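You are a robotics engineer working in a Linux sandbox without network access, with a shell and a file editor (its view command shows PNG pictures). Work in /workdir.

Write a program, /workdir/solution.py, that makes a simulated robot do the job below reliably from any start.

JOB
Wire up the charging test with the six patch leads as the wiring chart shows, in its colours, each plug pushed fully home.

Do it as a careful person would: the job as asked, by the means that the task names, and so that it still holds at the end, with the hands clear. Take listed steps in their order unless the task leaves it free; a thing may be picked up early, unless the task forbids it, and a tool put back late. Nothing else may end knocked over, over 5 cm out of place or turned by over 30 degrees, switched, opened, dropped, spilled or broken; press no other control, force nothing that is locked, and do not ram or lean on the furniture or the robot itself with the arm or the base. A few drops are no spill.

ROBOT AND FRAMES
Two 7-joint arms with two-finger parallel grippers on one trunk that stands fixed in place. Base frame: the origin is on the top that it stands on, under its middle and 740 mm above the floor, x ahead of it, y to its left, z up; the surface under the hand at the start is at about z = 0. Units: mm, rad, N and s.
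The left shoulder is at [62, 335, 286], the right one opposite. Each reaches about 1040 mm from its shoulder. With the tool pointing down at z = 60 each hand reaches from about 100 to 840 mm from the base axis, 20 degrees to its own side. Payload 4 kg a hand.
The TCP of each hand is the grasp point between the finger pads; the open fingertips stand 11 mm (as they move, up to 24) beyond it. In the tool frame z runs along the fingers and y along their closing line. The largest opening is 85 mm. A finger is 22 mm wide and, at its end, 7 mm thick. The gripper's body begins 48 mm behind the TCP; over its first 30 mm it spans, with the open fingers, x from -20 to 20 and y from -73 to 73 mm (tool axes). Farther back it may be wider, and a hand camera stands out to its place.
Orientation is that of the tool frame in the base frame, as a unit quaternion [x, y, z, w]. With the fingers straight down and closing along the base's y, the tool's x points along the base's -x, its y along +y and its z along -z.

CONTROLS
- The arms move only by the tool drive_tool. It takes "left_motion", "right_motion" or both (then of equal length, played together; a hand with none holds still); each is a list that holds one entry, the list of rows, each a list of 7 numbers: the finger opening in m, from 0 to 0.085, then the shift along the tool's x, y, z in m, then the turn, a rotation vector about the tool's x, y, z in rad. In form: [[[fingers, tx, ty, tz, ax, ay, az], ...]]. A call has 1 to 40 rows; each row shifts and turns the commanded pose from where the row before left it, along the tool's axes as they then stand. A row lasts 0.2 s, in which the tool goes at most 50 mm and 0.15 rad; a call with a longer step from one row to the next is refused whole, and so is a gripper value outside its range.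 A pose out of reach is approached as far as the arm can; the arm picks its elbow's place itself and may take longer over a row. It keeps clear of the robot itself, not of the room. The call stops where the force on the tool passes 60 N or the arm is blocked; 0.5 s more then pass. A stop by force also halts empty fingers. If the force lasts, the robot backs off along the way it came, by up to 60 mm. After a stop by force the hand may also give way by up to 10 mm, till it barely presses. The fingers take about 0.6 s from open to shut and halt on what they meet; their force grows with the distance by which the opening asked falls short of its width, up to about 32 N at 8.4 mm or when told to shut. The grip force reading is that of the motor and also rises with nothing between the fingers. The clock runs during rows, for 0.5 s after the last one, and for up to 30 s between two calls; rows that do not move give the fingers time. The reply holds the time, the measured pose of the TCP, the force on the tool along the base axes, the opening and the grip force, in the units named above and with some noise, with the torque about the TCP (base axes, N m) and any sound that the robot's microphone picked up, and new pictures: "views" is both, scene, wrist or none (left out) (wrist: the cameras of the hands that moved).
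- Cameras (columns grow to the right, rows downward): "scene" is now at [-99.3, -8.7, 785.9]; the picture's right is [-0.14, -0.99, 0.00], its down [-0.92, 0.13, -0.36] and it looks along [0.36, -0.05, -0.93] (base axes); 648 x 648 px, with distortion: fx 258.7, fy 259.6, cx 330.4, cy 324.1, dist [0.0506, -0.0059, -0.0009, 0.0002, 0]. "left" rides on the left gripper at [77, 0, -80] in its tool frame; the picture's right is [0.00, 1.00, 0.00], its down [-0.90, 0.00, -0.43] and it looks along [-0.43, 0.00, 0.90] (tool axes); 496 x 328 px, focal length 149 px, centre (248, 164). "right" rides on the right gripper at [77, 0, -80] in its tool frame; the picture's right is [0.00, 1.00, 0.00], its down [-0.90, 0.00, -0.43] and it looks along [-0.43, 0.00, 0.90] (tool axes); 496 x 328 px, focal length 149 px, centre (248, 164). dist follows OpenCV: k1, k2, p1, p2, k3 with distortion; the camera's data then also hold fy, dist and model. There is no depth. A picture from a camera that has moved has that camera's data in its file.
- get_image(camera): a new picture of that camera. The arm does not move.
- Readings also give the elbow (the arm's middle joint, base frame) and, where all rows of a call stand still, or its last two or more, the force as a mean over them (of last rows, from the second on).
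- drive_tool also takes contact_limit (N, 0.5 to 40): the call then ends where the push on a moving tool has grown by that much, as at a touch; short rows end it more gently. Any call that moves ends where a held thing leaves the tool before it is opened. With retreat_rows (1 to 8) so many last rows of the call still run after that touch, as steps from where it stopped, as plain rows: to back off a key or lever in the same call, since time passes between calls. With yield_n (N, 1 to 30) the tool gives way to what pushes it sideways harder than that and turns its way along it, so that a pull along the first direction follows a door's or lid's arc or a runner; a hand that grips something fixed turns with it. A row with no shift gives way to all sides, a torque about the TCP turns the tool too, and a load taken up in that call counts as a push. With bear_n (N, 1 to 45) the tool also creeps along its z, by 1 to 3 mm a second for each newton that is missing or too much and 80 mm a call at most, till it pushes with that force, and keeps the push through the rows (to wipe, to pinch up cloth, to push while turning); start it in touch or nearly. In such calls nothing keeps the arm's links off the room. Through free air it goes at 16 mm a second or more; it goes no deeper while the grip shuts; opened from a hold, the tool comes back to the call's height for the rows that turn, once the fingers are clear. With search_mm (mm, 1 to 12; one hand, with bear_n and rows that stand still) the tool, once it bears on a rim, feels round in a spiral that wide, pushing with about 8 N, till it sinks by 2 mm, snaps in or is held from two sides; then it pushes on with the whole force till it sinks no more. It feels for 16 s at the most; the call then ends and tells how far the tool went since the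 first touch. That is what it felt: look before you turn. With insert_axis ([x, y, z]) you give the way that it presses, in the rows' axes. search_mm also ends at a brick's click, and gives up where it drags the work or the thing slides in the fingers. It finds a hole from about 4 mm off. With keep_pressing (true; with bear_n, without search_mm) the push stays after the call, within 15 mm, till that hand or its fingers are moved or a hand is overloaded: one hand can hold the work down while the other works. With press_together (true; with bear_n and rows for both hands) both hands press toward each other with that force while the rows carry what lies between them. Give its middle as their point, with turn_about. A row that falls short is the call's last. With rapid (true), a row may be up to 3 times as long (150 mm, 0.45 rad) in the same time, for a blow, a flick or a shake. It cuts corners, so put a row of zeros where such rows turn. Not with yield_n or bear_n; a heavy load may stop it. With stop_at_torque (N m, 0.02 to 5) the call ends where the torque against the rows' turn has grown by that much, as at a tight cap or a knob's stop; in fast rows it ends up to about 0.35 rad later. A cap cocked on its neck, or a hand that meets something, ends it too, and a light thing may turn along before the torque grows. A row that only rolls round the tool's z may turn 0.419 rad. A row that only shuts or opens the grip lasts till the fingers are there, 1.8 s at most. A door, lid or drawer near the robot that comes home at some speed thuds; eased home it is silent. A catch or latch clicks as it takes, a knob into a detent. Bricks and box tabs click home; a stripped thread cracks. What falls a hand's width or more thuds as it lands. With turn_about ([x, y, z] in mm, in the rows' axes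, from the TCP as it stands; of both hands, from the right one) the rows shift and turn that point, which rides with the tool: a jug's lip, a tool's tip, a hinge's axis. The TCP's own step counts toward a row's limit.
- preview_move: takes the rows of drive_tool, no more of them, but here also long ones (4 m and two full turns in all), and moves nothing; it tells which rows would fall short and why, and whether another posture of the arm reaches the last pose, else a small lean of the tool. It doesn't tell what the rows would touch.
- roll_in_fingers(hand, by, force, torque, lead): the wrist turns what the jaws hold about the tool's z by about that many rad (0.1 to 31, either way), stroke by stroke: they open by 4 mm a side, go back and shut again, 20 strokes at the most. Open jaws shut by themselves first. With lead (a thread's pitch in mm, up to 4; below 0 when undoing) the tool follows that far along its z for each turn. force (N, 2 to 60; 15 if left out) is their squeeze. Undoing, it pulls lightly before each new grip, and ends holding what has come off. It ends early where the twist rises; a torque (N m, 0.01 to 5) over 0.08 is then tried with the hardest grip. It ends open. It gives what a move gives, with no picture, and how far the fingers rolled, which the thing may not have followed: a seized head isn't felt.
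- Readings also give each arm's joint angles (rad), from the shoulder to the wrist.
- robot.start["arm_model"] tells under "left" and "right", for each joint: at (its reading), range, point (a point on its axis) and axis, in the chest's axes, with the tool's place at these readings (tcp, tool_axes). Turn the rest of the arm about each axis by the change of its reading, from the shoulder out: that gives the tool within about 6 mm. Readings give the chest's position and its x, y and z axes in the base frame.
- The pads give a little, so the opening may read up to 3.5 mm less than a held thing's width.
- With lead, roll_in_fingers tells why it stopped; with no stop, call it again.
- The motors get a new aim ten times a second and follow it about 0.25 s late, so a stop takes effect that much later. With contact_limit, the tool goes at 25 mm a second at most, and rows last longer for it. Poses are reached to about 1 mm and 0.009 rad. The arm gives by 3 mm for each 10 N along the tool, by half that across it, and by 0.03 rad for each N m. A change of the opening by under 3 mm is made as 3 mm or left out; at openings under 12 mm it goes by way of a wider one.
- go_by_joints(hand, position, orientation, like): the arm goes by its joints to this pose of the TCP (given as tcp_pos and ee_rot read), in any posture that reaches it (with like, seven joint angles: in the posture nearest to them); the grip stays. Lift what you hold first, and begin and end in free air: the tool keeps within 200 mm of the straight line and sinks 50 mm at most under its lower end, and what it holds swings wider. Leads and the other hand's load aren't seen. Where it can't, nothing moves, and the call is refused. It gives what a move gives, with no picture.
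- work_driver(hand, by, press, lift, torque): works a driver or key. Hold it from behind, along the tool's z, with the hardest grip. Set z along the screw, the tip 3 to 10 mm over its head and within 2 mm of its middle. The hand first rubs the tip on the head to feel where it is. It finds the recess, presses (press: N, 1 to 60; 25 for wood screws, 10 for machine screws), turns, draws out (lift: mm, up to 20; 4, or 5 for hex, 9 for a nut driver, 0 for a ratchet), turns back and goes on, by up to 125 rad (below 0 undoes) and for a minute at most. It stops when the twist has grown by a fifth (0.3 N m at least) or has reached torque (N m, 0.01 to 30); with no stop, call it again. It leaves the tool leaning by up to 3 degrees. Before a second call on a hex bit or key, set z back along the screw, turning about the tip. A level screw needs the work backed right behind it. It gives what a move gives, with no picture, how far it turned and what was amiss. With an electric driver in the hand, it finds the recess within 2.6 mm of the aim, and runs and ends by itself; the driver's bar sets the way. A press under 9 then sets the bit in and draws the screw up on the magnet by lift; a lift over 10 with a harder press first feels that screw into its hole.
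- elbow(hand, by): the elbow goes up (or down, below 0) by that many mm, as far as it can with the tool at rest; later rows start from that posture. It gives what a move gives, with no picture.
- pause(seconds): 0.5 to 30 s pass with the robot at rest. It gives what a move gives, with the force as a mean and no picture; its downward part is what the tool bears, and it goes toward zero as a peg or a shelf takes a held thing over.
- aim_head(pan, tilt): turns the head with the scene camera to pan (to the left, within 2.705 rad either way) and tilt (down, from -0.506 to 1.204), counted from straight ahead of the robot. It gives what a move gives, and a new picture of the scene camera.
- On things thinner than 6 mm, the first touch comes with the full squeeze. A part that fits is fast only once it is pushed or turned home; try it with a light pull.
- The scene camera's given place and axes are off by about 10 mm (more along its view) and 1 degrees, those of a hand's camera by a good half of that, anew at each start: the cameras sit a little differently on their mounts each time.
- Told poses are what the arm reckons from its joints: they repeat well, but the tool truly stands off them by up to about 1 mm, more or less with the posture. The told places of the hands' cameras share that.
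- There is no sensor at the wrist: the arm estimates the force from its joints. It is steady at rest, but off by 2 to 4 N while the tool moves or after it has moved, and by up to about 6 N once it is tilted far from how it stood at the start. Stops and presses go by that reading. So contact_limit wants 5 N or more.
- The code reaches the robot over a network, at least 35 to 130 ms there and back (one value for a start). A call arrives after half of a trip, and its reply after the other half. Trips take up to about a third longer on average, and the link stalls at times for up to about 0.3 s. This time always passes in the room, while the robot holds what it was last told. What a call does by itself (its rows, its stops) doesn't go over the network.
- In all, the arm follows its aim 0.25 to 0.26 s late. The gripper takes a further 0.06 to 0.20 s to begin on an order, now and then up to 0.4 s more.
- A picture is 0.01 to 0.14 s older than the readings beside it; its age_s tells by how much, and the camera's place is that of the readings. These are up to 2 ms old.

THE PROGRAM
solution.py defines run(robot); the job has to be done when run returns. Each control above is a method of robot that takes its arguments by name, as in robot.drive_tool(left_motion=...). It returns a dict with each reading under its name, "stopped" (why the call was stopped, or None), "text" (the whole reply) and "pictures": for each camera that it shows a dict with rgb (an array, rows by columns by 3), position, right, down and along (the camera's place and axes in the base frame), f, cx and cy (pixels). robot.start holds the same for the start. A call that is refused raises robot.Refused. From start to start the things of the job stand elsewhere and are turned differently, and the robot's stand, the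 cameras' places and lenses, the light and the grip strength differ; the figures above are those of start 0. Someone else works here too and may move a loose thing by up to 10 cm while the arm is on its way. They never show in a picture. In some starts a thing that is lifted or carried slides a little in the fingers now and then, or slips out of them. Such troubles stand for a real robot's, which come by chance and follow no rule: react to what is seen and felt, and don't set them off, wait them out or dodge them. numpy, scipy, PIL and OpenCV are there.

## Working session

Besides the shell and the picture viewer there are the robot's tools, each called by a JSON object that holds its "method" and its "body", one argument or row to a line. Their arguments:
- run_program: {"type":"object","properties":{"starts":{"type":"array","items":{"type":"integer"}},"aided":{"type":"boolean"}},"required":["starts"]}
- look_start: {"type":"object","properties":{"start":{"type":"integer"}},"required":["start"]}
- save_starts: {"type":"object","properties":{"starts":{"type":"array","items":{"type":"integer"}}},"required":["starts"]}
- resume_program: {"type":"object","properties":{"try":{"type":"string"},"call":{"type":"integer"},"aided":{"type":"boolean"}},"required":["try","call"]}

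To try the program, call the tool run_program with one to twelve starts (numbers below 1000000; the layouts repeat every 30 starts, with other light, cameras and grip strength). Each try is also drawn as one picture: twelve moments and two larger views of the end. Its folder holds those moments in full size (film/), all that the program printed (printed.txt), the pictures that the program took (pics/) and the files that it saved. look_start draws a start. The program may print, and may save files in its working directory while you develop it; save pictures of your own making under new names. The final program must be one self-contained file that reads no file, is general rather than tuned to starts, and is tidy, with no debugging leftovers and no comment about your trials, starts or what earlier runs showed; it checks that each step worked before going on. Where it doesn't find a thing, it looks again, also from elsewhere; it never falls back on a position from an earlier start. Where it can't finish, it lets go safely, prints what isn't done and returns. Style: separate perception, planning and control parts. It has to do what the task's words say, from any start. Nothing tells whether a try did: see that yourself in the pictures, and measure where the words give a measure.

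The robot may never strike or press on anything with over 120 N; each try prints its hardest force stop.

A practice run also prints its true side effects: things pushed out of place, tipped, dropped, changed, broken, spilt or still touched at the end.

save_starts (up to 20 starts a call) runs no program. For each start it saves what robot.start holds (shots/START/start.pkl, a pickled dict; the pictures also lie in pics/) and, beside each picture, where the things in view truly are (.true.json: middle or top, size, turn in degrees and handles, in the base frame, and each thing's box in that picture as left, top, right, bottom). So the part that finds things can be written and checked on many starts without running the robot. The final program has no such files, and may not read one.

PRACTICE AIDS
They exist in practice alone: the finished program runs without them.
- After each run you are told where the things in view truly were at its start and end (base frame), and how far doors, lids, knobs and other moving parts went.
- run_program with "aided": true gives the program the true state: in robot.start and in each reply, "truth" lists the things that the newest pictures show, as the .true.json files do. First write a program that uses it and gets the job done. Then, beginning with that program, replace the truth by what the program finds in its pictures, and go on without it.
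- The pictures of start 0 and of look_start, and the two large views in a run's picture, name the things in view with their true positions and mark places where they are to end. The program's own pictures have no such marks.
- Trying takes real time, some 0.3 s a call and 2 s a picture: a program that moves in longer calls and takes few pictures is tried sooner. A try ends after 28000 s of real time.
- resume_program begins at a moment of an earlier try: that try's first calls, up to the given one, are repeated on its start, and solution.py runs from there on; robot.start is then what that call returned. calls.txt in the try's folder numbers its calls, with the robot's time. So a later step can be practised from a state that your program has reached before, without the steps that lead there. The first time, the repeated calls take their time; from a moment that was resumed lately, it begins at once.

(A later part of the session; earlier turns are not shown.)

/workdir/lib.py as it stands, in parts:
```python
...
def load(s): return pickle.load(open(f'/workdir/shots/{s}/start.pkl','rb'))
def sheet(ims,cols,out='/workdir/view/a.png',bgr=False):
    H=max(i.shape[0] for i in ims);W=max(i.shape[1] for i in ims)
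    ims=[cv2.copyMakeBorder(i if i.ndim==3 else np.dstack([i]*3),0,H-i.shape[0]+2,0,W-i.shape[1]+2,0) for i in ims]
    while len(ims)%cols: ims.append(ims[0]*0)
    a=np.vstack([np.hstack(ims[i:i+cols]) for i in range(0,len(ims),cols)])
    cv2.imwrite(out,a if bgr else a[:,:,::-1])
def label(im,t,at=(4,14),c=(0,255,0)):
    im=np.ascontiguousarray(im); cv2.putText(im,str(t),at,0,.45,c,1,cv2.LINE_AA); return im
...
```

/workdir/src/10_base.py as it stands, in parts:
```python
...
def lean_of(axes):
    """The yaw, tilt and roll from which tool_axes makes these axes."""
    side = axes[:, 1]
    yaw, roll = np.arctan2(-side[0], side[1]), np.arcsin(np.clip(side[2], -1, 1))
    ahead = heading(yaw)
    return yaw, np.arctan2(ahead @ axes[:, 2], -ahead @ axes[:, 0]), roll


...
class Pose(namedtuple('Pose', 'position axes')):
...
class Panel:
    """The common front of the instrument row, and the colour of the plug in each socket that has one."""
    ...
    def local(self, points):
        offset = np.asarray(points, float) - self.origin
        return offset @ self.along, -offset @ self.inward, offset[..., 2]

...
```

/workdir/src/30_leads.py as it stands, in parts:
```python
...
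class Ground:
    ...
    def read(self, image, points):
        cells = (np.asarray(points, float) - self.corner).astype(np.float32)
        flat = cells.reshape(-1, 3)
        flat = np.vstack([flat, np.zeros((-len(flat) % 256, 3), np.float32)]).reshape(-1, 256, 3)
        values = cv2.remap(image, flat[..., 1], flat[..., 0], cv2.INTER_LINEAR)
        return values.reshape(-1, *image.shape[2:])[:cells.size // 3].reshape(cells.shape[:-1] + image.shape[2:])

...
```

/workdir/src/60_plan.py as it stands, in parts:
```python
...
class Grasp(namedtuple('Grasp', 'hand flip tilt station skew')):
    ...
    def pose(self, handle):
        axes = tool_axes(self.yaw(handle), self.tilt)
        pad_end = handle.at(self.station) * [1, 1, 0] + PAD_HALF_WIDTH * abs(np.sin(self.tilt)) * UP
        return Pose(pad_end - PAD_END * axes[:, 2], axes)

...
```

```bash
cd /workdir && python - <<'E'
import glob,re,collections
C=collections.Counter()
for f in sorted(glob.glob('runs/02[34]_start*/notes.txt')):
    blocks=re.split(r'\n(?=\[\d+ \d+\] PLAN)',open(f).read())
    for b in blocks:
        if ' Insert ' not in b.split('\n')[0] or 'face' not in b: continue
        pr=re.findall(r'probe \[.*?\] (\S+) (\S+)',b); pu=re.findall(r'\]\s+push (\S+) (\[.*?\]) (\w+) (\S+)',b)
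        C['n']+=1; C['probes%d'%len(pr)]+=1; C['pushes%d'%len(pu)]+=1
        if len(pu)>1 or len(pr)>2: print(f[5:-10],b.split('\n')[0][:12],b.split('\n')[0].split('->')[1],re.findall(r'face (\S+)',b),[x[1] for x in pr],[(a,o,w) for a,o,s,w in pu])
print(C)
E
```

```text
023_start1 [241 662] PL  bank S- s-1 ['-0.25'] ['3.27', '5.07'] [('9.69', '[ 0.   -0.12]', '11.5'), ('18.18', '[-0.2   0.17]', '11.5')]
023_start1 [314 833] PL  ammeter A s-1 ['-0.17'] ['0.58', '3.14', '4.94'] [('8.03', '[0.6  1.63]', '12.2'), ('17.91', '[0.52 2.01]', '12.2')]
023_start1 [575 1491] P  charger - s0 ['0.37'] ['2.78', '4.54'] [('6.28', '[ 0.33 -6.77]', '12.2'), ('7.15', '[ 0.35 -3.48]', '12.2'), ('14.23', '[ 0.54 -3.9 ]', '12.2')]
023_start10 [46 110] PLA  charger + s-1 ['-0.17'] ['2.94', '4.46'] [('9.35', '[-0.1  -1.55]', '12.0'), ('13.92', '[-0.02  0.44]', '12.0')]
023_start10 [127 328] PL  switch OUT s1 ['0.41'] ['-1.0', '2.77', '4.84'] [('16.88', '[0.13 0.84]', '11.6')]
023_start10 [231 607] PL  bank S+ s1 ['1.35'] ['0.22', '0.7', '0.49', '0.18', '0.38', '2.74', '4.74'] [('17.9', '[0.02 2.46]', '12.0')]
023_start10 [323 804] PL  voltmeter COM s1 ['0.44'] ['0.86', '0.89', '-0.13', '-0.06', '1.28', '1.44', '1.42', '5.09'] [('17.72', '[-0.09  1.92]', '11.6')]
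023_start10 [389 953] PL  bank S- s0 ['-0.59'] ['0.22', '2.62', '5.45'] [('18.07', '[0.55 0.45]', '12.0')]
023_start10 [442 1101] P  ammeter COM s1 ['0.36'] ['0.81', '2.97', '4.94'] [('12.08', '[-0.03  0.43]', '11.6')]
023_start11 [211 546] PL  voltmeter V s0 ['1.31'] ['0.83', '3.29', '5.06'] [('17.9', '[ 0.64 -0.47]', '12.2')]
023_start11 [284 740] PL  voltmeter COM s0 ['0.67'] ['4.03', '4.78'] [('9.25', '[ 0.45 -0.45]', '11.8'), ('13.1', '[0.45 0.66]', '11.8')]
023_start11 [369 973] PL  bank + s0 ['-0.01'] ['0.85', '3.07', '4.66'] [('12.89', '[0.25 0.98]', '12.2')]
023_start11 [451 1157] P  charger - s0 ['0.32'] ['0.78', '0.19', '3.46', '4.97'] [('14.26', '[ 0.02 -6.06]', '12.2')]
023_start12 [236 573] PL  voltmeter V s0 ['0.59'] ['0.49', '2.81', '4.87'] [('11.57', '[ 0.28 -1.77]', '11.5')]
023_start12 [287 696] PL  bank S- s-1 ['0.11'] ['1.38', '1.4', '3.93', '5.1'] [('9.83', '[-0.2   0.63]', '11.5'), ('13.29', '[-0.17  1.1 ]', '11.5')]
023_start12 [323 778] PL  voltmeter COM s0 ['0.38'] ['1.7', '4.9'] [('7.33', '[ 0.38 -4.3 ]', '12.0'), ('9.36', '[-0.21  0.55]', '12.0'), ('12.97', '[-0.18 -1.58]', '12.0')]
023_start17 [69 190] PLA  charger + s1 ['0.92'] ['3.99', '4.75'] [('9.66', '[-0.19 -1.14]', '11.6'), ('13.24', '[-0.41  0.12]', '11.6')]
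023_start17 [147 400] PL  bank S+ s1 ['0.52'] ['0.86', '2.86', '5.12'] [('17.49', '[-0.    0.37]', '11.6')]
023_start17 [226 599] PL  voltmeter COM s1 ['0.11'] ['0.32', '2.18', '4.61'] [('8.97', '[-0.29  0.77]', '11.6'), ('17.78', '[-0.09  0.52]', '11.6')]
023_start17 [276 719] PL  bank S- s0 ['0.96'] ['1.06', '3.18', '5.05'] [('17.81', '[-0.13  1.12]', '11.6')]
023_start17 [364 903] PL  ammeter A s1 ['0.82'] ['0.38', '2.68', '5.28'] [('13.05', '[-0.08  0.67]', '11.6')]
023_start17 [456 1131] P  ammeter COM s1 ['-0.39'] ['-0.02', '1.2', '1.26', '0.04', '0.42', '0.92', '2.94', '5.31'] [('17.45', '[-0.1   2.63]', '11.6')]
023_start4 [208 533] PL  bank S+ s-1 ['-0.24'] ['0.09', '1.25', '1.21', '0.07', '0.34', '0.35', '3.47', '4.51'] [('12.72', '[-0.06  2.65]', '11.6')]
023_start4 [302 770] PL  bank S- s-1 ['1.29'] ['0.77', '3.29', '4.45'] [('8.5', '[-0.03  1.53]', '11.6'), ('12.83', '[-0.2   1.77]', '11.6')]
023_start4 [337 855] PL  voltmeter COM s0 ['0.44'] ['3.79', '4.5'] [('5.95', '[ 0.56 -6.91]', '11.9'), ('6.1', '[ 0.39 -3.25]', '11.9'), ('17.27', '[0.64 3.2 ]', '0.0')]
023_start4 [384 951] PL  voltmeter COM s0 ['1.21'] ['-0.08', '-0.08', '0.06', '-0.1', '-0.1', '0.57', '0.04', '-0.06', '0.36', '-0.27', '0.81', '2.93', '3.95'] [('10.41', '[-0.29  4.29]', '11.9')]
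023_start4 [470 1138] P  ammeter COM s1 ['0.5'] ['0.52', '3.29', '5.16'] [('8.83', '[-0.16  2.05]', '11.6'), ('17.85', '[0.17 2.1 ]', '11.6')]
023_start5 [287 692] PL  bank S- s-1 ['0.26'] ['0.13', '2.4', '4.3'] [('7.84', '[0.11 0.99]', '11.5'), ('17.78', '[0.67 1.16]', '11.5')]
023_start7 [144 362] PL  voltmeter V s0 ['0.26'] ['0.09', '1.17', '0.22', '0.1', '3.42', '4.32'] [('13.59', '[ 1.13 -3.69]', '12.0')]
023_start7 [311 811] PL  bank S- s-1 ['1.72'] ['0.52', '2.56', '4.26'] [('7.19', '[0.08 1.47]', '11.5'), ('12.93', '[0.07 1.68]', '11.5')]
023_start7 [673 1120] P  ammeter COM s1 ['0.83'] ['1.12', '2.14', '5.36'] [('18.08', '[-0.2  -0.46]', '12.0')]
023_start7 [702 1187] P  bank + s0 ['1.48'] ['0.32', '3.27', '4.9'] [('8.38', '[0.22 0.89]', '12.0'), ('17.78', '[0.22 1.55]', '12.0')]
023_start8 [68 172] PLA  ammeter A s-1 ['0.98'] ['1.1', '3.18', '5.21'] [('13.66', '[0.56 0.55]', '11.6')]
023_start8 [240 648] PL  voltmeter V s0 ['0.75'] ['-0.02', '0.12', '0.18', '0.1', '0.16', '3.62', '4.71'] [('6.84', '[0.14 3.27]', '12.0'), ('11.43', '[0.16 3.93]', '12.0')]
023_start8 [309 796] PL  bank S- s-1 ['0.58'] ['0.12', '1.09', '0.15', '0.21', '0.12', '3.16', '5.0'] [('11.89', '[0.46 2.18]', '12.0')]
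023_start9 [127 327] PL  switch IN s-1 ['0.24'] ['1.22', '1.47', '2.93', '4.05'] [('6.22', '[0.06 1.46]', '11.6'), ('12.76', '[0.36 2.01]', '11.6')]
023_start9 [640 1373] P  bank S- s-1 ['-0.0'] ['0.08', '1.21', '5.15'] [('11.49', '[0.4  0.86]', '12.0')]
023_start9 [680 1467] P  voltmeter COM s0 ['1.13'] ['0.23', '0.06', '0.3', '0.31', '0.23', '0.09', '0.33', '0.29', '0.72', '-0.02', '-0.12', '3.05', '4.75'] [('13.35', '[0.35 4.63]', '11.6')]
023_start9 [765 1653] P  ammeter COM s1 ['0.65'] ['0.07', '0.87', '0.05', '-0.07', '-0.13', '2.94', '4.81'] [('16.38', '[0.55 2.13]', '11.6')]
024_start13 [68 146] PLA  ammeter A s1 ['-0.02'] ['0.04', '0.05', '1.15', '0.05', '0.02', '0.53', '-0.05', '0.47', '2.66', '4.65'] [('13.47', '[ 0.05 -5.92]', '12.0')]
024_start13 [148 308] PL  switch IN s-1 ['1.02'] ['2.82', '4.6'] [('5.75', '[-0.2  -3.42]', '12.0'), ('5.45', '[-0.18 -0.33]', '12.0'), ('23.63', '[1.68 0.42]', '0.0')]
024_start13 [296 721] PL  bank S+ s1 ['-0.34'] ['0.25', '2.79', '5.59'] [('18.57', '[ 0.02 -0.47]', '11.6')]
024_start13 [325 793] PL  voltmeter V s0 ['1.32'] ['0.94', '3.23', '5.02'] [('18.71', '[0.18 0.21]', '12.0')]
024_start13 [394 953] PL  bank S- s-1 ['0.76'] ['-0.06', '0.99', '0.14', '0.19', '0.68', '3.46', '4.23'] [('13.14', '[-0.15  2.12]', '11.6')]
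024_start13 [489 1188] P  ammeter COM s1 ['0.77'] ['0.01', '2.99', '4.79'] [('9.56', '[-0.16  2.07]', '11.6'), ('13.14', '[-0.22  2.26]', '11.6')]
024_start14 [187 491] PL  bank S+ s1 ['-0.26'] ['-0.22', '2.94', '4.54'] [('12.89', '[0.5  0.55]', '11.6')]
024_start14 [270 693] PL  bank S- s-1 ['0.88'] ['0.01', '1.15', '0.16', '-0.16', '0.04', '2.96', '5.03'] [('17.5', '[0.01 1.83]', '11.9')]
024_start15 [128 302] PL  charger + s0 ['2.56'] ['1.18', '3.25', '5.81'] [('18.4', '[-0.26  0.62]', '11.9')]
024_start15 [201 492] PL  bank S+ s1 ['-0.17'] ['-0.32', '0.73', '0.08', '-0.34', '0.06', '3.0', '4.47'] [('13.54', '[0.62 2.84]', '11.9')]
024_start16 [127 319] PL  voltmeter COM s1 ['0.45'] ['0.97', '2.78', '4.74'] [('9.65', '[-0.69  0.12]', '11.5'), ('13.24', '[-0.77  0.69]', '11.5')]
024_start16 [378 931] PL  charger + s-1 ['0.08'] ['1.13', '2.98', '5.05'] [('16.18', '[ 0.24 -1.37]', '11.5')]
024_start18 [122 295] PL  switch IN s-1 ['0.57'] ['0.93', '2.7', '4.57'] [('9.65', '[-0.14  1.43]', '11.6'), ('13.07', '[-0.19  1.77]', '11.6')]
024_start18 [367 912] PL  ammeter COM s1 ['1.18'] ['0.18', '3.13', '4.89'] [('9.09', '[0.43 1.42]', '11.6'), ('13.13', '[0.3  1.45]', '11.6')]
024_start19 [75 192] PLA  switch IN s0 ['0.31'] ['1.08', '2.63', '5.09'] [('16.33', '[-0.18  0.9 ]', '11.6')]
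024_start19 [124 313] PL  switch OUT s1 ['0.76'] ['0.7', '2.71', '4.67'] [('13.25', '[0.51 0.1 ]', '11.6')]
024_start19 [233 627] PL  bank S+ s1 ['-0.05'] ['0.56', '2.99', '4.75'] [('13.72', '[0.51 0.53]', '11.6')]
024_start19 [297 783] PL  bank S- s-1 ['0.36'] ['0.06', '2.77', '4.23'] [('7.65', '[0.29 1.01]', '11.6'), ('13.27', '[0.19 1.6 ]', '11.6')]
024_start19 [383 1033] P  ammeter COM s1 ['0.34'] ['0.8', '3.3', '5.36'] [('10.87', '[0.6  1.19]', '11.6')]
024_start20 [122 300] PL  ammeter A s1 ['0.59'] ['0.71', '2.68', '5.14'] [('13.56', '[-0.42  0.37]', '11.5')]
024_start20 [155 381] PL  switch OUT s0 ['0.05'] ['2.19', '4.25'] [('8.57', '[-0.22 -2.79]', '12.2'), ('8.42', '[-0.4   1.62]', '12.2'), ('12.92', '[-0.24 -4.88]', '12.2')]
024_start20 [209 521] PL  bank S+ s1 ['1.51'] ['0.2', '0.7', '0.24', '0.08', '-0.07', '2.41', '5.21'] [('17.84', '[-0.09  2.57]', '12.2')]
024_start21 [141 355] PL  switch OUT s1 ['0.97'] ['1.08', '3.36', '4.83'] [('8.78', '[0.56 1.15]', '11.5'), ('15.31', '[0.46 1.54]', '11.5')]
024_start21 [218 548] PL  bank S+ s1 ['0.32'] ['0.98', '2.48', '4.0'] [('6.08', '[1.   1.26]', '12.0'), ('12.61', '[0.73 1.8 ]', '12.0')]
024_start21 [301 748] PL  bank S- s-1 ['0.41'] ['0.04', '1.5', '4.7'] [('7.21', '[0.81 0.56]', '11.5'), ('14.66', '[0.82 1.18]', '11.5')]
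024_start21 [360 882] PL  ammeter COM s1 ['-0.43'] ['3.11', '4.83'] [('9.96', '[-0.12 -0.69]', '12.0'), ('9.78', '[-0.34  2.47]', '12.0'), ('13.07', '[-0.33 -3.01]', '12.0')]
024_start22 [236 588] PL  voltmeter V s0 ['0.63'] ['0.78', '2.94', '4.7'] [('13.61', '[0.4  0.22]', '11.9')]
024_start22 [289 726] PL  bank S- s-1 ['0.08'] ['0.13', '3.09', '4.59'] [('6.84', '[0.18 1.85]', '11.9'), ('17.79', '[0.41 2.04]', '11.9')]
024_start23 [87 233] PLA  bank S+ s1 ['1.6'] ['0.01', '2.83', '4.85'] [('13.05', '[ 0.07 -0.03]', '11.5')]
024_start23 [220 591] PL  bank S- s0 ['2.06'] ['-0.06', '-0.05', '0.21', '-0.21', '-0.08', '0.42', '0.05', '-0.06', '0.59', '-0.11', '0.22', '2.48', '4.46'] [('13.03', '[0.03 4.28]', '11.8')]
024_start23 [476 1211] P  ammeter A s1 ['0.63'] ['-0.03', '1.04', '0.17', '-0.13', '0.06', '2.16', '5.06'] [('17.73', '[-1.05  3.12]', '11.5')]
024_start23 [594 1494] P  bank + s0 ['0.76'] ['-0.19', '0.87', '0.21', '-0.05', '-0.26', '3.1', '4.87'] [('17.1', '[0.12 1.91]', '11.8')]
024_start24 [101 243] PL  switch IN s-1 ['0.19'] ['1.19', '3.23', '5.69'] [('18.06', '[0.71 0.6 ]', '12.0')]
024_start24 [184 470] PL  bank S+ s1 ['-0.28'] ['0.63', '2.65', '4.11'] [('8.69', '[0.87 1.49]', '12.0'), ('12.54', '[0.51 1.99]', '12.0')]
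024_start24 [219 548] PL  voltmeter V s0 ['-1.35'] ['0.99', '2.42', '5.01'] [('18.07', '[0.32 0.6 ]', '12.0')]
024_start24 [268 666] PL  bank S- s-1 ['1.27'] ['0.07', '0.55', '0.08', '0.45', '0.11', '2.44', '5.21'] [('17.53', '[0.71 3.12]', '12.0')]
024_start24 [355 895] PL  ammeter COM s1 ['0.43'] ['0.78', '2.65', '4.75'] [('9.78', '[0.67 1.72]', '11.5'), ('13.44', '[0.63 1.95]', '11.5')]
024_start25 [187 472] PL  bank S+ s1 ['0.15'] ['0.63', '2.84', '4.41'] [('13.24', '[ 0.59 -0.06]', '11.5')]
024_start25 [270 664] PL  bank S- s-1 ['0.49'] ['0.13', '1.13', '0.27', '0.17', '0.25', '3.26', '4.5'] [('12.1', '[0.14 3.26]', '11.9')]
024_start25 [343 819] PL  ammeter COM s1 ['-0.5'] ['2.31', '5.13'] [('8.79', '[-0.46 -2.08]', '11.9'), ('8.99', '[-0.49  1.71]', '11.9'), ('18.42', '[-0.48 -1.58]', '11.9')]
Counter({'n': 265, 'pushes1': 233, 'probes2': 197, 'probes3': 45, 'pushes2': 25, 'probes7': 12, 'pushes3': 7, 'probes8': 3, 'probes4': 3, 'probes13': 3, 'probes6': 1, 'probes10': 1})
```

```bash
cd /workdir && python - <<'E'
from lib import *
for d,lo,hi in (('024_start13',160,171),('023_start4',347,358)):
    L=pickle.load(open(f'runs/{d}/log.pkl','rb')); p=Panel(*L['panel'])
    for n,k,a,h,r in L['log']:
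        if lo<=n<=hi and h:
            n_=h[0]; pose=Pose(np.array(r[f'{n_}_tcp_pos']),Rotation.from_quat(r[f'{n_}_ee_rot']).as_matrix())
            print(n,np.array(p.local(pose.position)),np.degrees(lean_of(pose.axes)).round(1),r[f'{n_}_ft_force'],r[f'{n_}_wrist_torque'],r[f'{n_}_gripper_width'],{x:y for x,y in a.items() if x!='views'})
ims=[]
for d,ns in (('024_start13',(160,131,135,134,133,132)),('023_start4',(347,346,321,320,319))):
    L=pickle.load(open(f'runs/{d}/log.pkl','rb'))
    for n,k,a,h,r in L['log']:
        if n in ns:
            for name,pc in r.get('pictures',{}).items(): ims.append(label(cv2.resize(pc['rgb'][130:260,183:313],None,fx=2.8,fy=2.8,interpolation=cv2.INTER_CUBIC),f'{d} {n}'))
sheet(ims,4,'view/b.png')
E
```

```text
160 [138.85  55.99  70.1 ] [-0.2 21.9 -0.1] [-3.0, -1.6, 1.9] [0.19, -0.07, 0.04] 12.0 {'contact_limit': 12.0}
161 [139.23  42.29  69.6 ] [-0.4 21.8 -0. ] [-2.2, 1.0, 3.0] [-0.27, 0.11, -0.14] 12.0 {'contact_limit': 6}
162 [139.24  46.09  70.7 ] [ 0.2 22.4 -0.2] [-0.1, 1.0, 1.5] [-0.1, 0.04, -0.11] 12.0 {}
163 [134.54  45.6   71.1 ] [ 0.2 22.3 -0.2] [-1.5, -0.6, 1.2] [0.18, -0.17, -0.05] 12.0 {'contact_limit': 12.0}
164 [133.93  39.6   70.3 ] [-0.1 22.1  0.1] [-1.3, -2.5, 1.1] [0.22, -0.11, 0.1] 12.0 {}
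165 [133.83  37.7   70.3 ] [-0.2 21.8  0. ] [-3.7, -2.4, 3.0] [0.22, 0.16, -0.02] 12.0 {}
166 [133.93  37.7   70.2 ] [-0.1 22.   0.1] [-0.8, -2.3, 2.2] [0.19, 0.11, 0.04] 12.0 {}
167 [133.53  36.2   67.8 ] [-0.5 20.8  0.2] [-3.6, -1.7, 1.6] [0.21, -0.11, 0.08] 12.0 {'contact_limit': 18, 'yield_n': 2}
168 [133.63  38.4   68.1 ] [-0.2 26.1 -0.1] [-0.5, 0.4, 4.5] [0.07, 0.05, 0.04] 12.0 {}
169 [133.63  37.8   68.1 ] [-0.3 24.6  0.1] [-1.0, 0.6, 1.2] [-0.04, -0.07, 0.04] 12.0 {'contact_limit': 18, 'yield_n': 2}
170 [134.63  36.5   72.9 ] [ 0.1 18.2 -0.2] [0.3, -1.9, 0.5] [0.31, 0.09, 0.01] 0.0 {}
171 [133.91  18.1   72.  ] [-0.8 20.3 -3.2] [-2.3, -1.2, 0.8] [0.15, -0.14, 0.11] 0.0 {'contact_limit': 18, 'yield_n': 2}
347 [555.94  54.83  70.5 ] [ 0.1 21.9 -7.1] [-3.2, -0.8, -0.5] [0.11, -0.39, 0.18] 11.9 {'contact_limit': 12.0}
348 [556.86  42.53  70.6 ] [-0.2 21.6 -7. ] [-3.0, 0.9, -0.1] [-0.22, -0.21, 0.18] 11.9 {'contact_limit': 6}
349 [555.35  46.83  70.6 ] [-0.2 22.5 -7. ] [-2.4, -0.2, 1.0] [0.03, -0.18, 0.08] 11.9 {}
350 [549.86  46.02  70.9 ] [-0.2 22.4 -7. ] [-3.2, -1.7, 0.5] [0.1, -0.48, 0.08] 11.9 {'contact_limit': 12.0}
351 [550.36  38.92  70.2 ] [ 0.4 22.  -7. ] [-2.2, -0.2, 2.1] [-0.23, -0.29, 0.1] 11.9 {}
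352 [550.47  38.12  69.4 ] [ 0.2 21.8 -6.9] [-5.1, -0.7, 0.4] [-0.3, -0.28, 0.04] 11.9 {}
353 [550.57  38.22  69.2 ] [ 0.4 22.  -7. ] [-3.6, -0.3, 1.2] [-0.3, -0.4, 0.11] 11.9 {}
354 [551.87  34.82  67.  ] [ 0.9 17.  -5.5] [-2.0, 0.1, 2.1] [-0.35, -0.01, 0.11] 11.9 {'contact_limit': 18, 'yield_n': 2}
355 [550.36  38.62  66.8 ] [-0.9 26.2 -7.3] [-3.5, -2.5, 1.1] [-0.02, -0.47, 0.15] 11.9 {}
356 [550.87  36.52  67.1 ] [-0.2 21.8 -6.5] [-2.0, -2.1, 0.5] [0.04, -0.11, 0.22] 11.9 {'contact_limit': 18, 'yield_n': 2}
357 [549.67  36.22  72.2 ] [ 0.8 18.3 -6.9] [-4.4, 1.1, 1.0] [-0.12, -0.56, -0.12] 11.6 {}
358 [551.78  23.32  77.4 ] [ 1.5 16.5 -6.7] [-2.7, -0.9, 1.2] [0.0, -0.22, 0.04] 0.0 {'contact_limit': 18, 'yield_n': 2}
```

View /workdir/view/b.png

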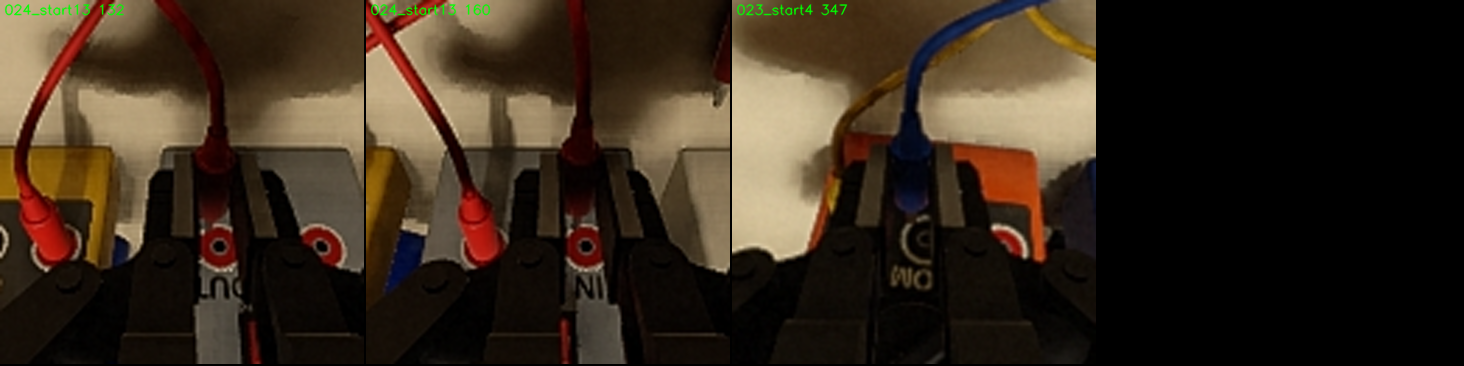

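```bash
cd /workdir && ls && wc -l src/*.py && cat build.sh && cat src/85_act.py
```

```text
__pycache__
build.sh
close.py
cmp.py
dev
dev.py
ed.py
elb.py
exp.sh
insp.py
last.sh
lib.py
maps.py
mont.py
nt.sh
old
pics
pics.py
pushes.py
replan.py
runs
short.py
shots
show.py
solution.py
src
start0
sumr.sh
swiv.py
t.py
t1.py
tile.py
tops.py
truth30.pkl
view
zoomb.py
   140 src/10_base.py
   153 src/20_panel.py
   387 src/30_leads.py
   190 src/50_reach.py
   436 src/60_plan.py
   128 src/70_hand.py
   173 src/80_bench.py
   313 src/85_act.py
    92 src/90_job.py
  2012 total
cd /workdir; cat src/[0-9]*.py dev/log.py dev/hooks.py > solution.py; python3 -m py_compile solution.py; date


# ======================================================================================================
# Control: handling a lead
# ======================================================================================================

# Where the socket is felt for, in this order (sideways, upward). A plug tips more easily than it shifts.
PROBES = ((0, 0), (0, 1.8), (0, -1.8), (1.6, 0.8), (-1.6, 0.8), (0, 3.6), (1.6, -1), (-1.6, -1), (0, -3.6),
          (1.4, 2.8), (-1.4, 2.8), (0, 5.4), (1.4, -2.8), (-1.4, -2.8))
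# The leans (pitch, swing) with which a pin that jams is tried.
LEANS = rad([(0, 0), (4, 0), (-4, 0), (8, 0), (0, 3), (0, -3)])
LIGHT_PUSH, FIRM_PUSHES = 18, (33, 40)  # N; a plug that is held by its body slips under a firm push
BOOT_READS = (4.5, 14.0)
LOOSE = 1.4  # a plug that seems to stand out farther than the others by more than this isn't home


class Misplaced(Trouble):
    """A close look didn't bear out the map; nothing has been touched."""


class Held(namedtuple('Held', 'centre axis')):
    """A plug in the fingers, in the tool's frame."""

    def tip(self):
        return self.centre + TIP * self.axis


def find_on(view, ground, handle):
    """The plug, or the place on a cord, as this view shows it close to where it was thought to be, or None."""
    if isinstance(handle, Bight):
        across = np.arange(-8, 9)
        cover = ground.read(ground.layer(handle.colour), handle.at(*np.meshgrid(np.arange(-6, 7, 2), across))).mean(1)
        return handle._replace(centre=handle.at(0, across[cover.argmax()])) if cover.max() > 0.25 else None
    plugs = (measure_plug(view, ground, plug) for plug in find_plugs(ground, handle.colour) if np.linalg.norm(plug.centre - handle.centre) < 14)
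    return next((plug for plug in plugs if np.linalg.norm(plug.centre - handle.centre) < 10 and abs(wrap(plug.yaw - handle.yaw)) < 0.4), None)


def find_again(bench, hand, handle, yaw):
    """The handle and the ground round it by a close look; where that is unclear, from other sides too."""
    sightings = []
    for swing, higher in ((0, 0), (1.2, 45), (-1.2, 45), (2.6, 45)):
        view = bench.look(hand, handle.centre, CLOSE_HEIGHT + higher, yaw + swing)
        if view is not None:
            ground = ground_round(view, hand.pose, bench.panel, handle.centre)
            found = find_on(view, ground, handle)
            sightings += [(found, ground)] if found else []
            if found.score > 0.8 if found else ground.read(ground.layer(handle.colour), handle.spine()).mean() < 0.15:
                break
    if not sightings:
        raise Misplaced(f'the {handle.colour} lead does not lie as was thought')
    return max(sightings, key=lambda sighting: sighting[0].score)


def touch_down(hand, pose):
    """Lowers the hand gently onto the bench near the pose; how far above the pose it stopped."""
    for again in (False, True):
        hand.drive([hand.aim.shifted(2 * UP)] * again + [pose.shifted(-4 * UP)], step=1.2, contact_limit=6)
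        if hand.pose.position[2] < pose.position[2] + 1.2:
            break
    return hand.pose.position[2] - pose.position[2]


def holds(hand, handle):
    return hand.opening == SHUT and handle.READS[0] < hand.width < handle.READS[1]


def check_hold(hand, handle):
    if not holds(hand, handle):
        raise Trouble(f'the {hand.name} hand does not hold the {handle.colour} lead (opening {hand.width} mm)')


def pick(bench, hand, handle, grasp, tolerance):
    """Takes a plug or cord from the bench; the fingers may come to rest on something tolerance high."""
    handle, ground = find_again(bench, hand, handle, grasp.yaw(handle))
    poses = [grasp.pose(handle._replace(centre=handle.at(0, offset))) for _, offset in grasp.offsets(handle, ground, ground.taken())]
    hand.grip(grasp.opening(handle))
    bench.travel(hand, poses[0].shifted(45 * UP))
    for pose in poses:
        hand.move([at_height(hand.aim, pose.position[2] + 16), pose.shifted(16 * UP)], step=15)
        if touch_down(hand, pose) < tolerance:
            break
    else:
        raise Trouble(f'something lies in the way of the fingers at the {handle.colour} lead')
    hand.grip(SHUT, picture=True)
    check_hold(hand, handle)
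    hand.trail = [hand.aim]
    resting = at_height(hand.pose, max(hand.pose.position[2] - 1, pose.position[2]))
    return Held(resting.to_tool(handle.centre) * [1, 0, 1], heading(handle.yaw) @ pose.axes)


def carry(bench, hand, step, goal, aside):
    """Takes what the hand holds to the goal. With a side to the step, the lead's other plug lands toward aside."""
    panel, lead = bench.panel, step.lead
    if step.side:
        up, (down, _) = lifting_way(hand.name, hand.aim, panel), landing_way(hand.name, goal, aside, panel)
        if not (up and down):
            raise NoWay(f'the {hand.name} hand cannot lift the {lead.colour} lead to its place')
        hand.move(up, step=20)
        check_hold(hand, step.handle)
        bench.travel(hand, down[0], step=20, picture=True)
        hand.move(down[1:] + [goal], step=15)
    else:
        low = isinstance(step.handle, Bight) and lead.colour != 'black'
        tether = (panel.socket(lead.socket, STANDS_OUT), CORD_LENGTH[lead.colour] - 10) if lead.socket else None
        bench.travel(hand, goal, 0 if low else CLEAR_HEIGHT, step=20, tether=tether)
    check_hold(hand, step.handle)


def set_down(hand, pose):
    """Lays what the hand holds on the bench from above the pose and draws the hand up."""
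    hand.drive([pose.shifted(16 * UP)], step=10, contact_limit=SNAG)
    touch_down(hand, pose)
    hand.drive([hand.aim.shifted(UP)])
    hand.grip(OPEN)
    hand.drive([hand.aim.shifted(45 * UP)], step=15, contact_limit=SNAG)


def put_back(hand, handle, trail):
    """Lays what the hand still holds back where it was taken, along the way that it came."""
    if holds(hand, handle):
        hand.drive([pose for pose in trail[::-1] if pose.position[2] > trail[0].position[2] + 16], step=20, contact_limit=2 * SNAG)
        if np.linalg.norm(hand.pose.position - trail[0].position) < 60:
            set_down(hand, trail[0])


def lay(bench, step):
    """Moves a plug or a part of a cord to its place, or the whole lead with it."""
    hand = bench.take(step.grasp.hand)
    pick(bench, hand, step.handle, step.grasp, tolerance=2 if isinstance(step.handle, Bight) else 5)
    pose, aside = step.grasp.holding(step.place), step.side * right_of(step.place)
    if step.side:
        bench.ground.forget(step.place.at([0, -120]) + 50 * aside, 110)
    else:
        bench.ground.forget(np.linspace(step.lead.spine()[::4], step.lead.spine()[::4] + step.place.centre - step.handle.centre, 6), 70)
    try:
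        carry(bench, hand, step, pose.shifted((55 if step.side else 30) * UP), aside)
    except Trouble:
        put_back(hand, step.handle, hand.trail)
        raise
    set_down(hand, pose)


def push(hand, panel, force):
    """Pushes toward the panel up to this force, giving way sideways; True if a plug snaps home."""
    heard = len(hand.sounds)
    if hand.drive([hand.aim.shifted(58 * panel.inward)], step=1.0, contact_limit=force, yield_n=2):
        hand.drive([hand.pose], step=10)
    note('   pushed', force, np.array(panel.local(hand.pose.position)), hand.sounds[heard:], hand.width)
    return 'snap' in hand.sounds[heard:]


class Insertion:
    """Brings a held plug into a socket by feel."""

    def __init__(self, hand, panel, socket, held):
        self.hand, self.panel, self.held = hand, panel, held
        self.mouth = panel.socket(socket)
        self.roll = inserting_roll(hand.name, panel, socket)[0]

    def pose(self, depth, offset=(0, 0), pitch=0.0, swing=0.0):
        """The hand's pose with the pin's tip so deep in the socket, offset sideways and upward, and pitched up."""
        tilt = np.arctan2(self.held.axis[2], -self.held.axis[0])
        axes = turn(swing * UP + pitch * self.panel.along) @ tool_axes(self.panel.yaw, tilt, self.roll)
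        tip = self.mouth + depth * self.panel.inward + offset[0] * self.panel.along + offset[1] * UP
        return Pose(tip - axes @ self.held.tip(), axes)

    def tip(self):
        """The tip's depth and its offset by the hand's readings."""
        away = self.hand.pose.to_base(self.held.tip()) - self.mouth
        return away @ self.panel.inward, np.array([away @ self.panel.along, away[2]])

    def feel_length(self):
        """Touches the panel beside the socket to learn how far the pin truly stands out of the fingers."""
        self.hand.move([self.pose(-12, (5.5, 0))], step=12, picture=True)
        self.hand.drive([self.pose(14, (5.5, 0))], step=1.0, contact_limit=6)
        depth = self.tip()[0]
        note('   face', depth)
        if not -7 < depth < 4:
            raise Trouble('the plug has shifted in the fingers, or something lies before the socket')
        self.held = self.held._replace(centre=self.held.centre - depth / (self.held.axis @ (self.panel.inward @ self.hand.pose.axes)) * self.held.axis)
        self.hand.drive([self.pose(-4, (5.5, 0))], step=4)

    def probe(self, offset, pitch):
        """Lines the tip up and advances it lightly; True if it has gone into the socket."""
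        self.hand.move([self.pose(-3.5, offset, pitch)], step=4)
        for depth, least in ((3, 1.2), (6.5, 3)):
            self.hand.drive([self.pose(depth, offset, pitch)], step=1.5, rest=1)
            note('   probe', np.round(offset, 1), depth, *self.tip(), self.hand.force)
            if self.tip()[0] < least:
                self.hand.drive([self.pose(-3.5, offset, pitch)], step=4)
                return False
        return True

    def enter(self, pitch):
        """Pushes a pin that has found the socket on as far as a light push takes it; True if it is home then."""
        offset = self.tip()[1]
        for more_pitch, swing in LEANS:
            self.hand.drive([self.pose(min(self.tip()[0], 5), offset, pitch + more_pitch, swing)], step=2)
            snapped = push(self.hand, self.panel, LIGHT_PUSH)
            note('   push', *self.tip(), snapped, self.hand.width)
            if snapped or self.tip()[0] > 10:
                return snapped and abs(self.tip()[0] - PIN_LENGTH) < 1.2
        raise Trouble('the pin jams in the socket')

    def run(self):
        """Leaves the plug in its socket, home (True) or not yet; if it can't, it draws the plug back."""
        try:
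            self.feel_length()
            for offset in PROBES:
                pitch = np.sign(offset[1]) * max(abs(offset[1]) - 1, 0) / 22
                if self.probe(offset, pitch):
                    return self.enter(pitch)
            raise Trouble('the pin did not find the socket')
        except Trouble:
            self.hand.drive([self.hand.pose.shifted(-(self.tip()[0] + 30) * self.panel.inward)], step=3)
            raise


def press_home(hand, panel, pose):
    """Takes a plug by its boot, so that the fingers bear on the back of its body, and pushes it home."""
    hand.grip(AJAR)
    if not hand.drive([pose], step=6, contact_limit=SNAG):
        return False
    hand.grip(SHUT)
    note('   boot', hand.width)
    return BOOT_READS[0] < hand.width < BOOT_READS[1] and any(push(hand, panel, force) for force in FIRM_PUSHES)


def leave_plug(hand):
    hand.grip(AJAR)
    hand.move([hand.aim.shifted(-45 * hand.aim.axes[:, 2])], step=12)


def insert(bench, step):
    """Takes a plug from the bench and pushes it home in its socket, or else lays it back."""
    hand, panel = bench.take(step.grasp.hand), bench.panel
    held = pick(bench, hand, step.handle, step.grasp, tolerance=2)
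    insertion, aside = Insertion(hand, panel, step.socket, held), step.side * panel.along
    origin = panel.socket(step.socket, 140) + 90 * aside if step.side else step.handle.at(TAIL)
    bench.ground.forget(np.linspace(origin, panel.socket(step.socket, 90), 12), 110)
    trail = hand.trail
    try:
        carry(bench, hand, step, standing_off(insertion.pose(PIN_LENGTH), panel), aside)
        hand.trail = []
        home = insertion.run()
    except Trouble:
        put_back(hand, step.handle, trail)
        raise
    panel.plugged[step.socket] = step.handle.colour
    if not home:
        depth, (sideways, _) = insertion.tip()
        pose = pressing_pose(hand.name, panel, step.socket, max(PIN_LENGTH - depth, 4.5))
        home = press_home(hand, panel, pose.shifted(sideways * panel.along))
    leave_plug(hand)
    if not home:
        secure(bench, [step.socket])


def find_loose_plugs(bench, sockets):
    """Those of the sockets whose plug isn't home in any of three views, each with how far it is from home."""
    panel, found = bench.panel, {socket: [] for socket in SOCKETS if socket in sockets}

    def doubtful(views):
        usual = np.median([0, 0] + [shorts[0] for shorts in found.values() if shorts and shorts[0] < 3])
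        return [socket for socket, shorts in found.items() if len(shorts) in views and min(shorts, default=np.inf) > usual + LOOSE]

    for views, (aside, out) in enumerate(((20, 45), (-15, 55), (0, 35))):
        for name in sorted(HANDS, key=lambda name: bench.hands[name].parked):
            for socket in doubtful([views]):
                target = panel.at(SOCKETS[socket] + aside, out)
                if socket in doubtful([views]) and look_poses(name, panel, target, INSPECTION_HEIGHT, 0):
                    hand = bench.take(name)
                    view = bench.look(hand, target, INSPECTION_HEIGHT, panel.yaw + np.pi)
                    for near in doubtful([views]) if view else ():
                        if abs(SOCKETS[near] - SOCKETS[socket] - aside) < 55:
                            found[near].append(shortfall(view, hand.pose, panel, near))
    return {socket: np.median(found[socket]) for socket in doubtful([2, 3])}


def reseat(bench, socket, short):
    hand = bench.take(inserting_hands(bench.panel, socket)[0])
    pose = pressing_pose(hand.name, bench.panel, socket, short + 1)
    hand.grip(AJAR)
    bench.travel(hand, pose.shifted(-55 * pose.axes[:, 2]), CLEAR_HEIGHT)
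    press_home(hand, bench.panel, pose)
    leave_plug(hand)


def secure(bench, sockets):
    """Looks at the plugs in these sockets, presses home those that stand out, and returns any that still do."""
    for last_look in (False, False, True):
        loose = find_loose_plugs(bench, sockets)
        note('LOOSE', loose)
        sockets = [socket for socket in loose if loose[socket] < PIN_LENGTH]
        for socket in loose:
            if socket not in sockets:
                del bench.panel.plugged[socket]
                bench.ground.forget()
            elif not last_look:
                reseat(bench, socket, loose[socket])
    return sockets


def come_clear(hand):
    """Raises the empty hand gently. If a cord has caught a finger, gives it slack and turns out of it."""
    for twist in rad([50, -100, 50, 0]):
        if hand.drive([at_height(hand.aim, max(hand.aim.position[2], CRUISE_HEIGHT))], step=15, contact_limit=8):
            return
        slack = at_height(hand.aim, max(hand.aim.position[2] - 70, 45))
        hand.drive([slack, Pose(slack.position, turn(twist * UP) @ slack.axes)], step=15, contact_limit=SNAG)
        for opening in (2 * OPEN, AJAR):
            hand.grip(opening)
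    raise Trouble(f'the {hand.name} hand is caught')
```

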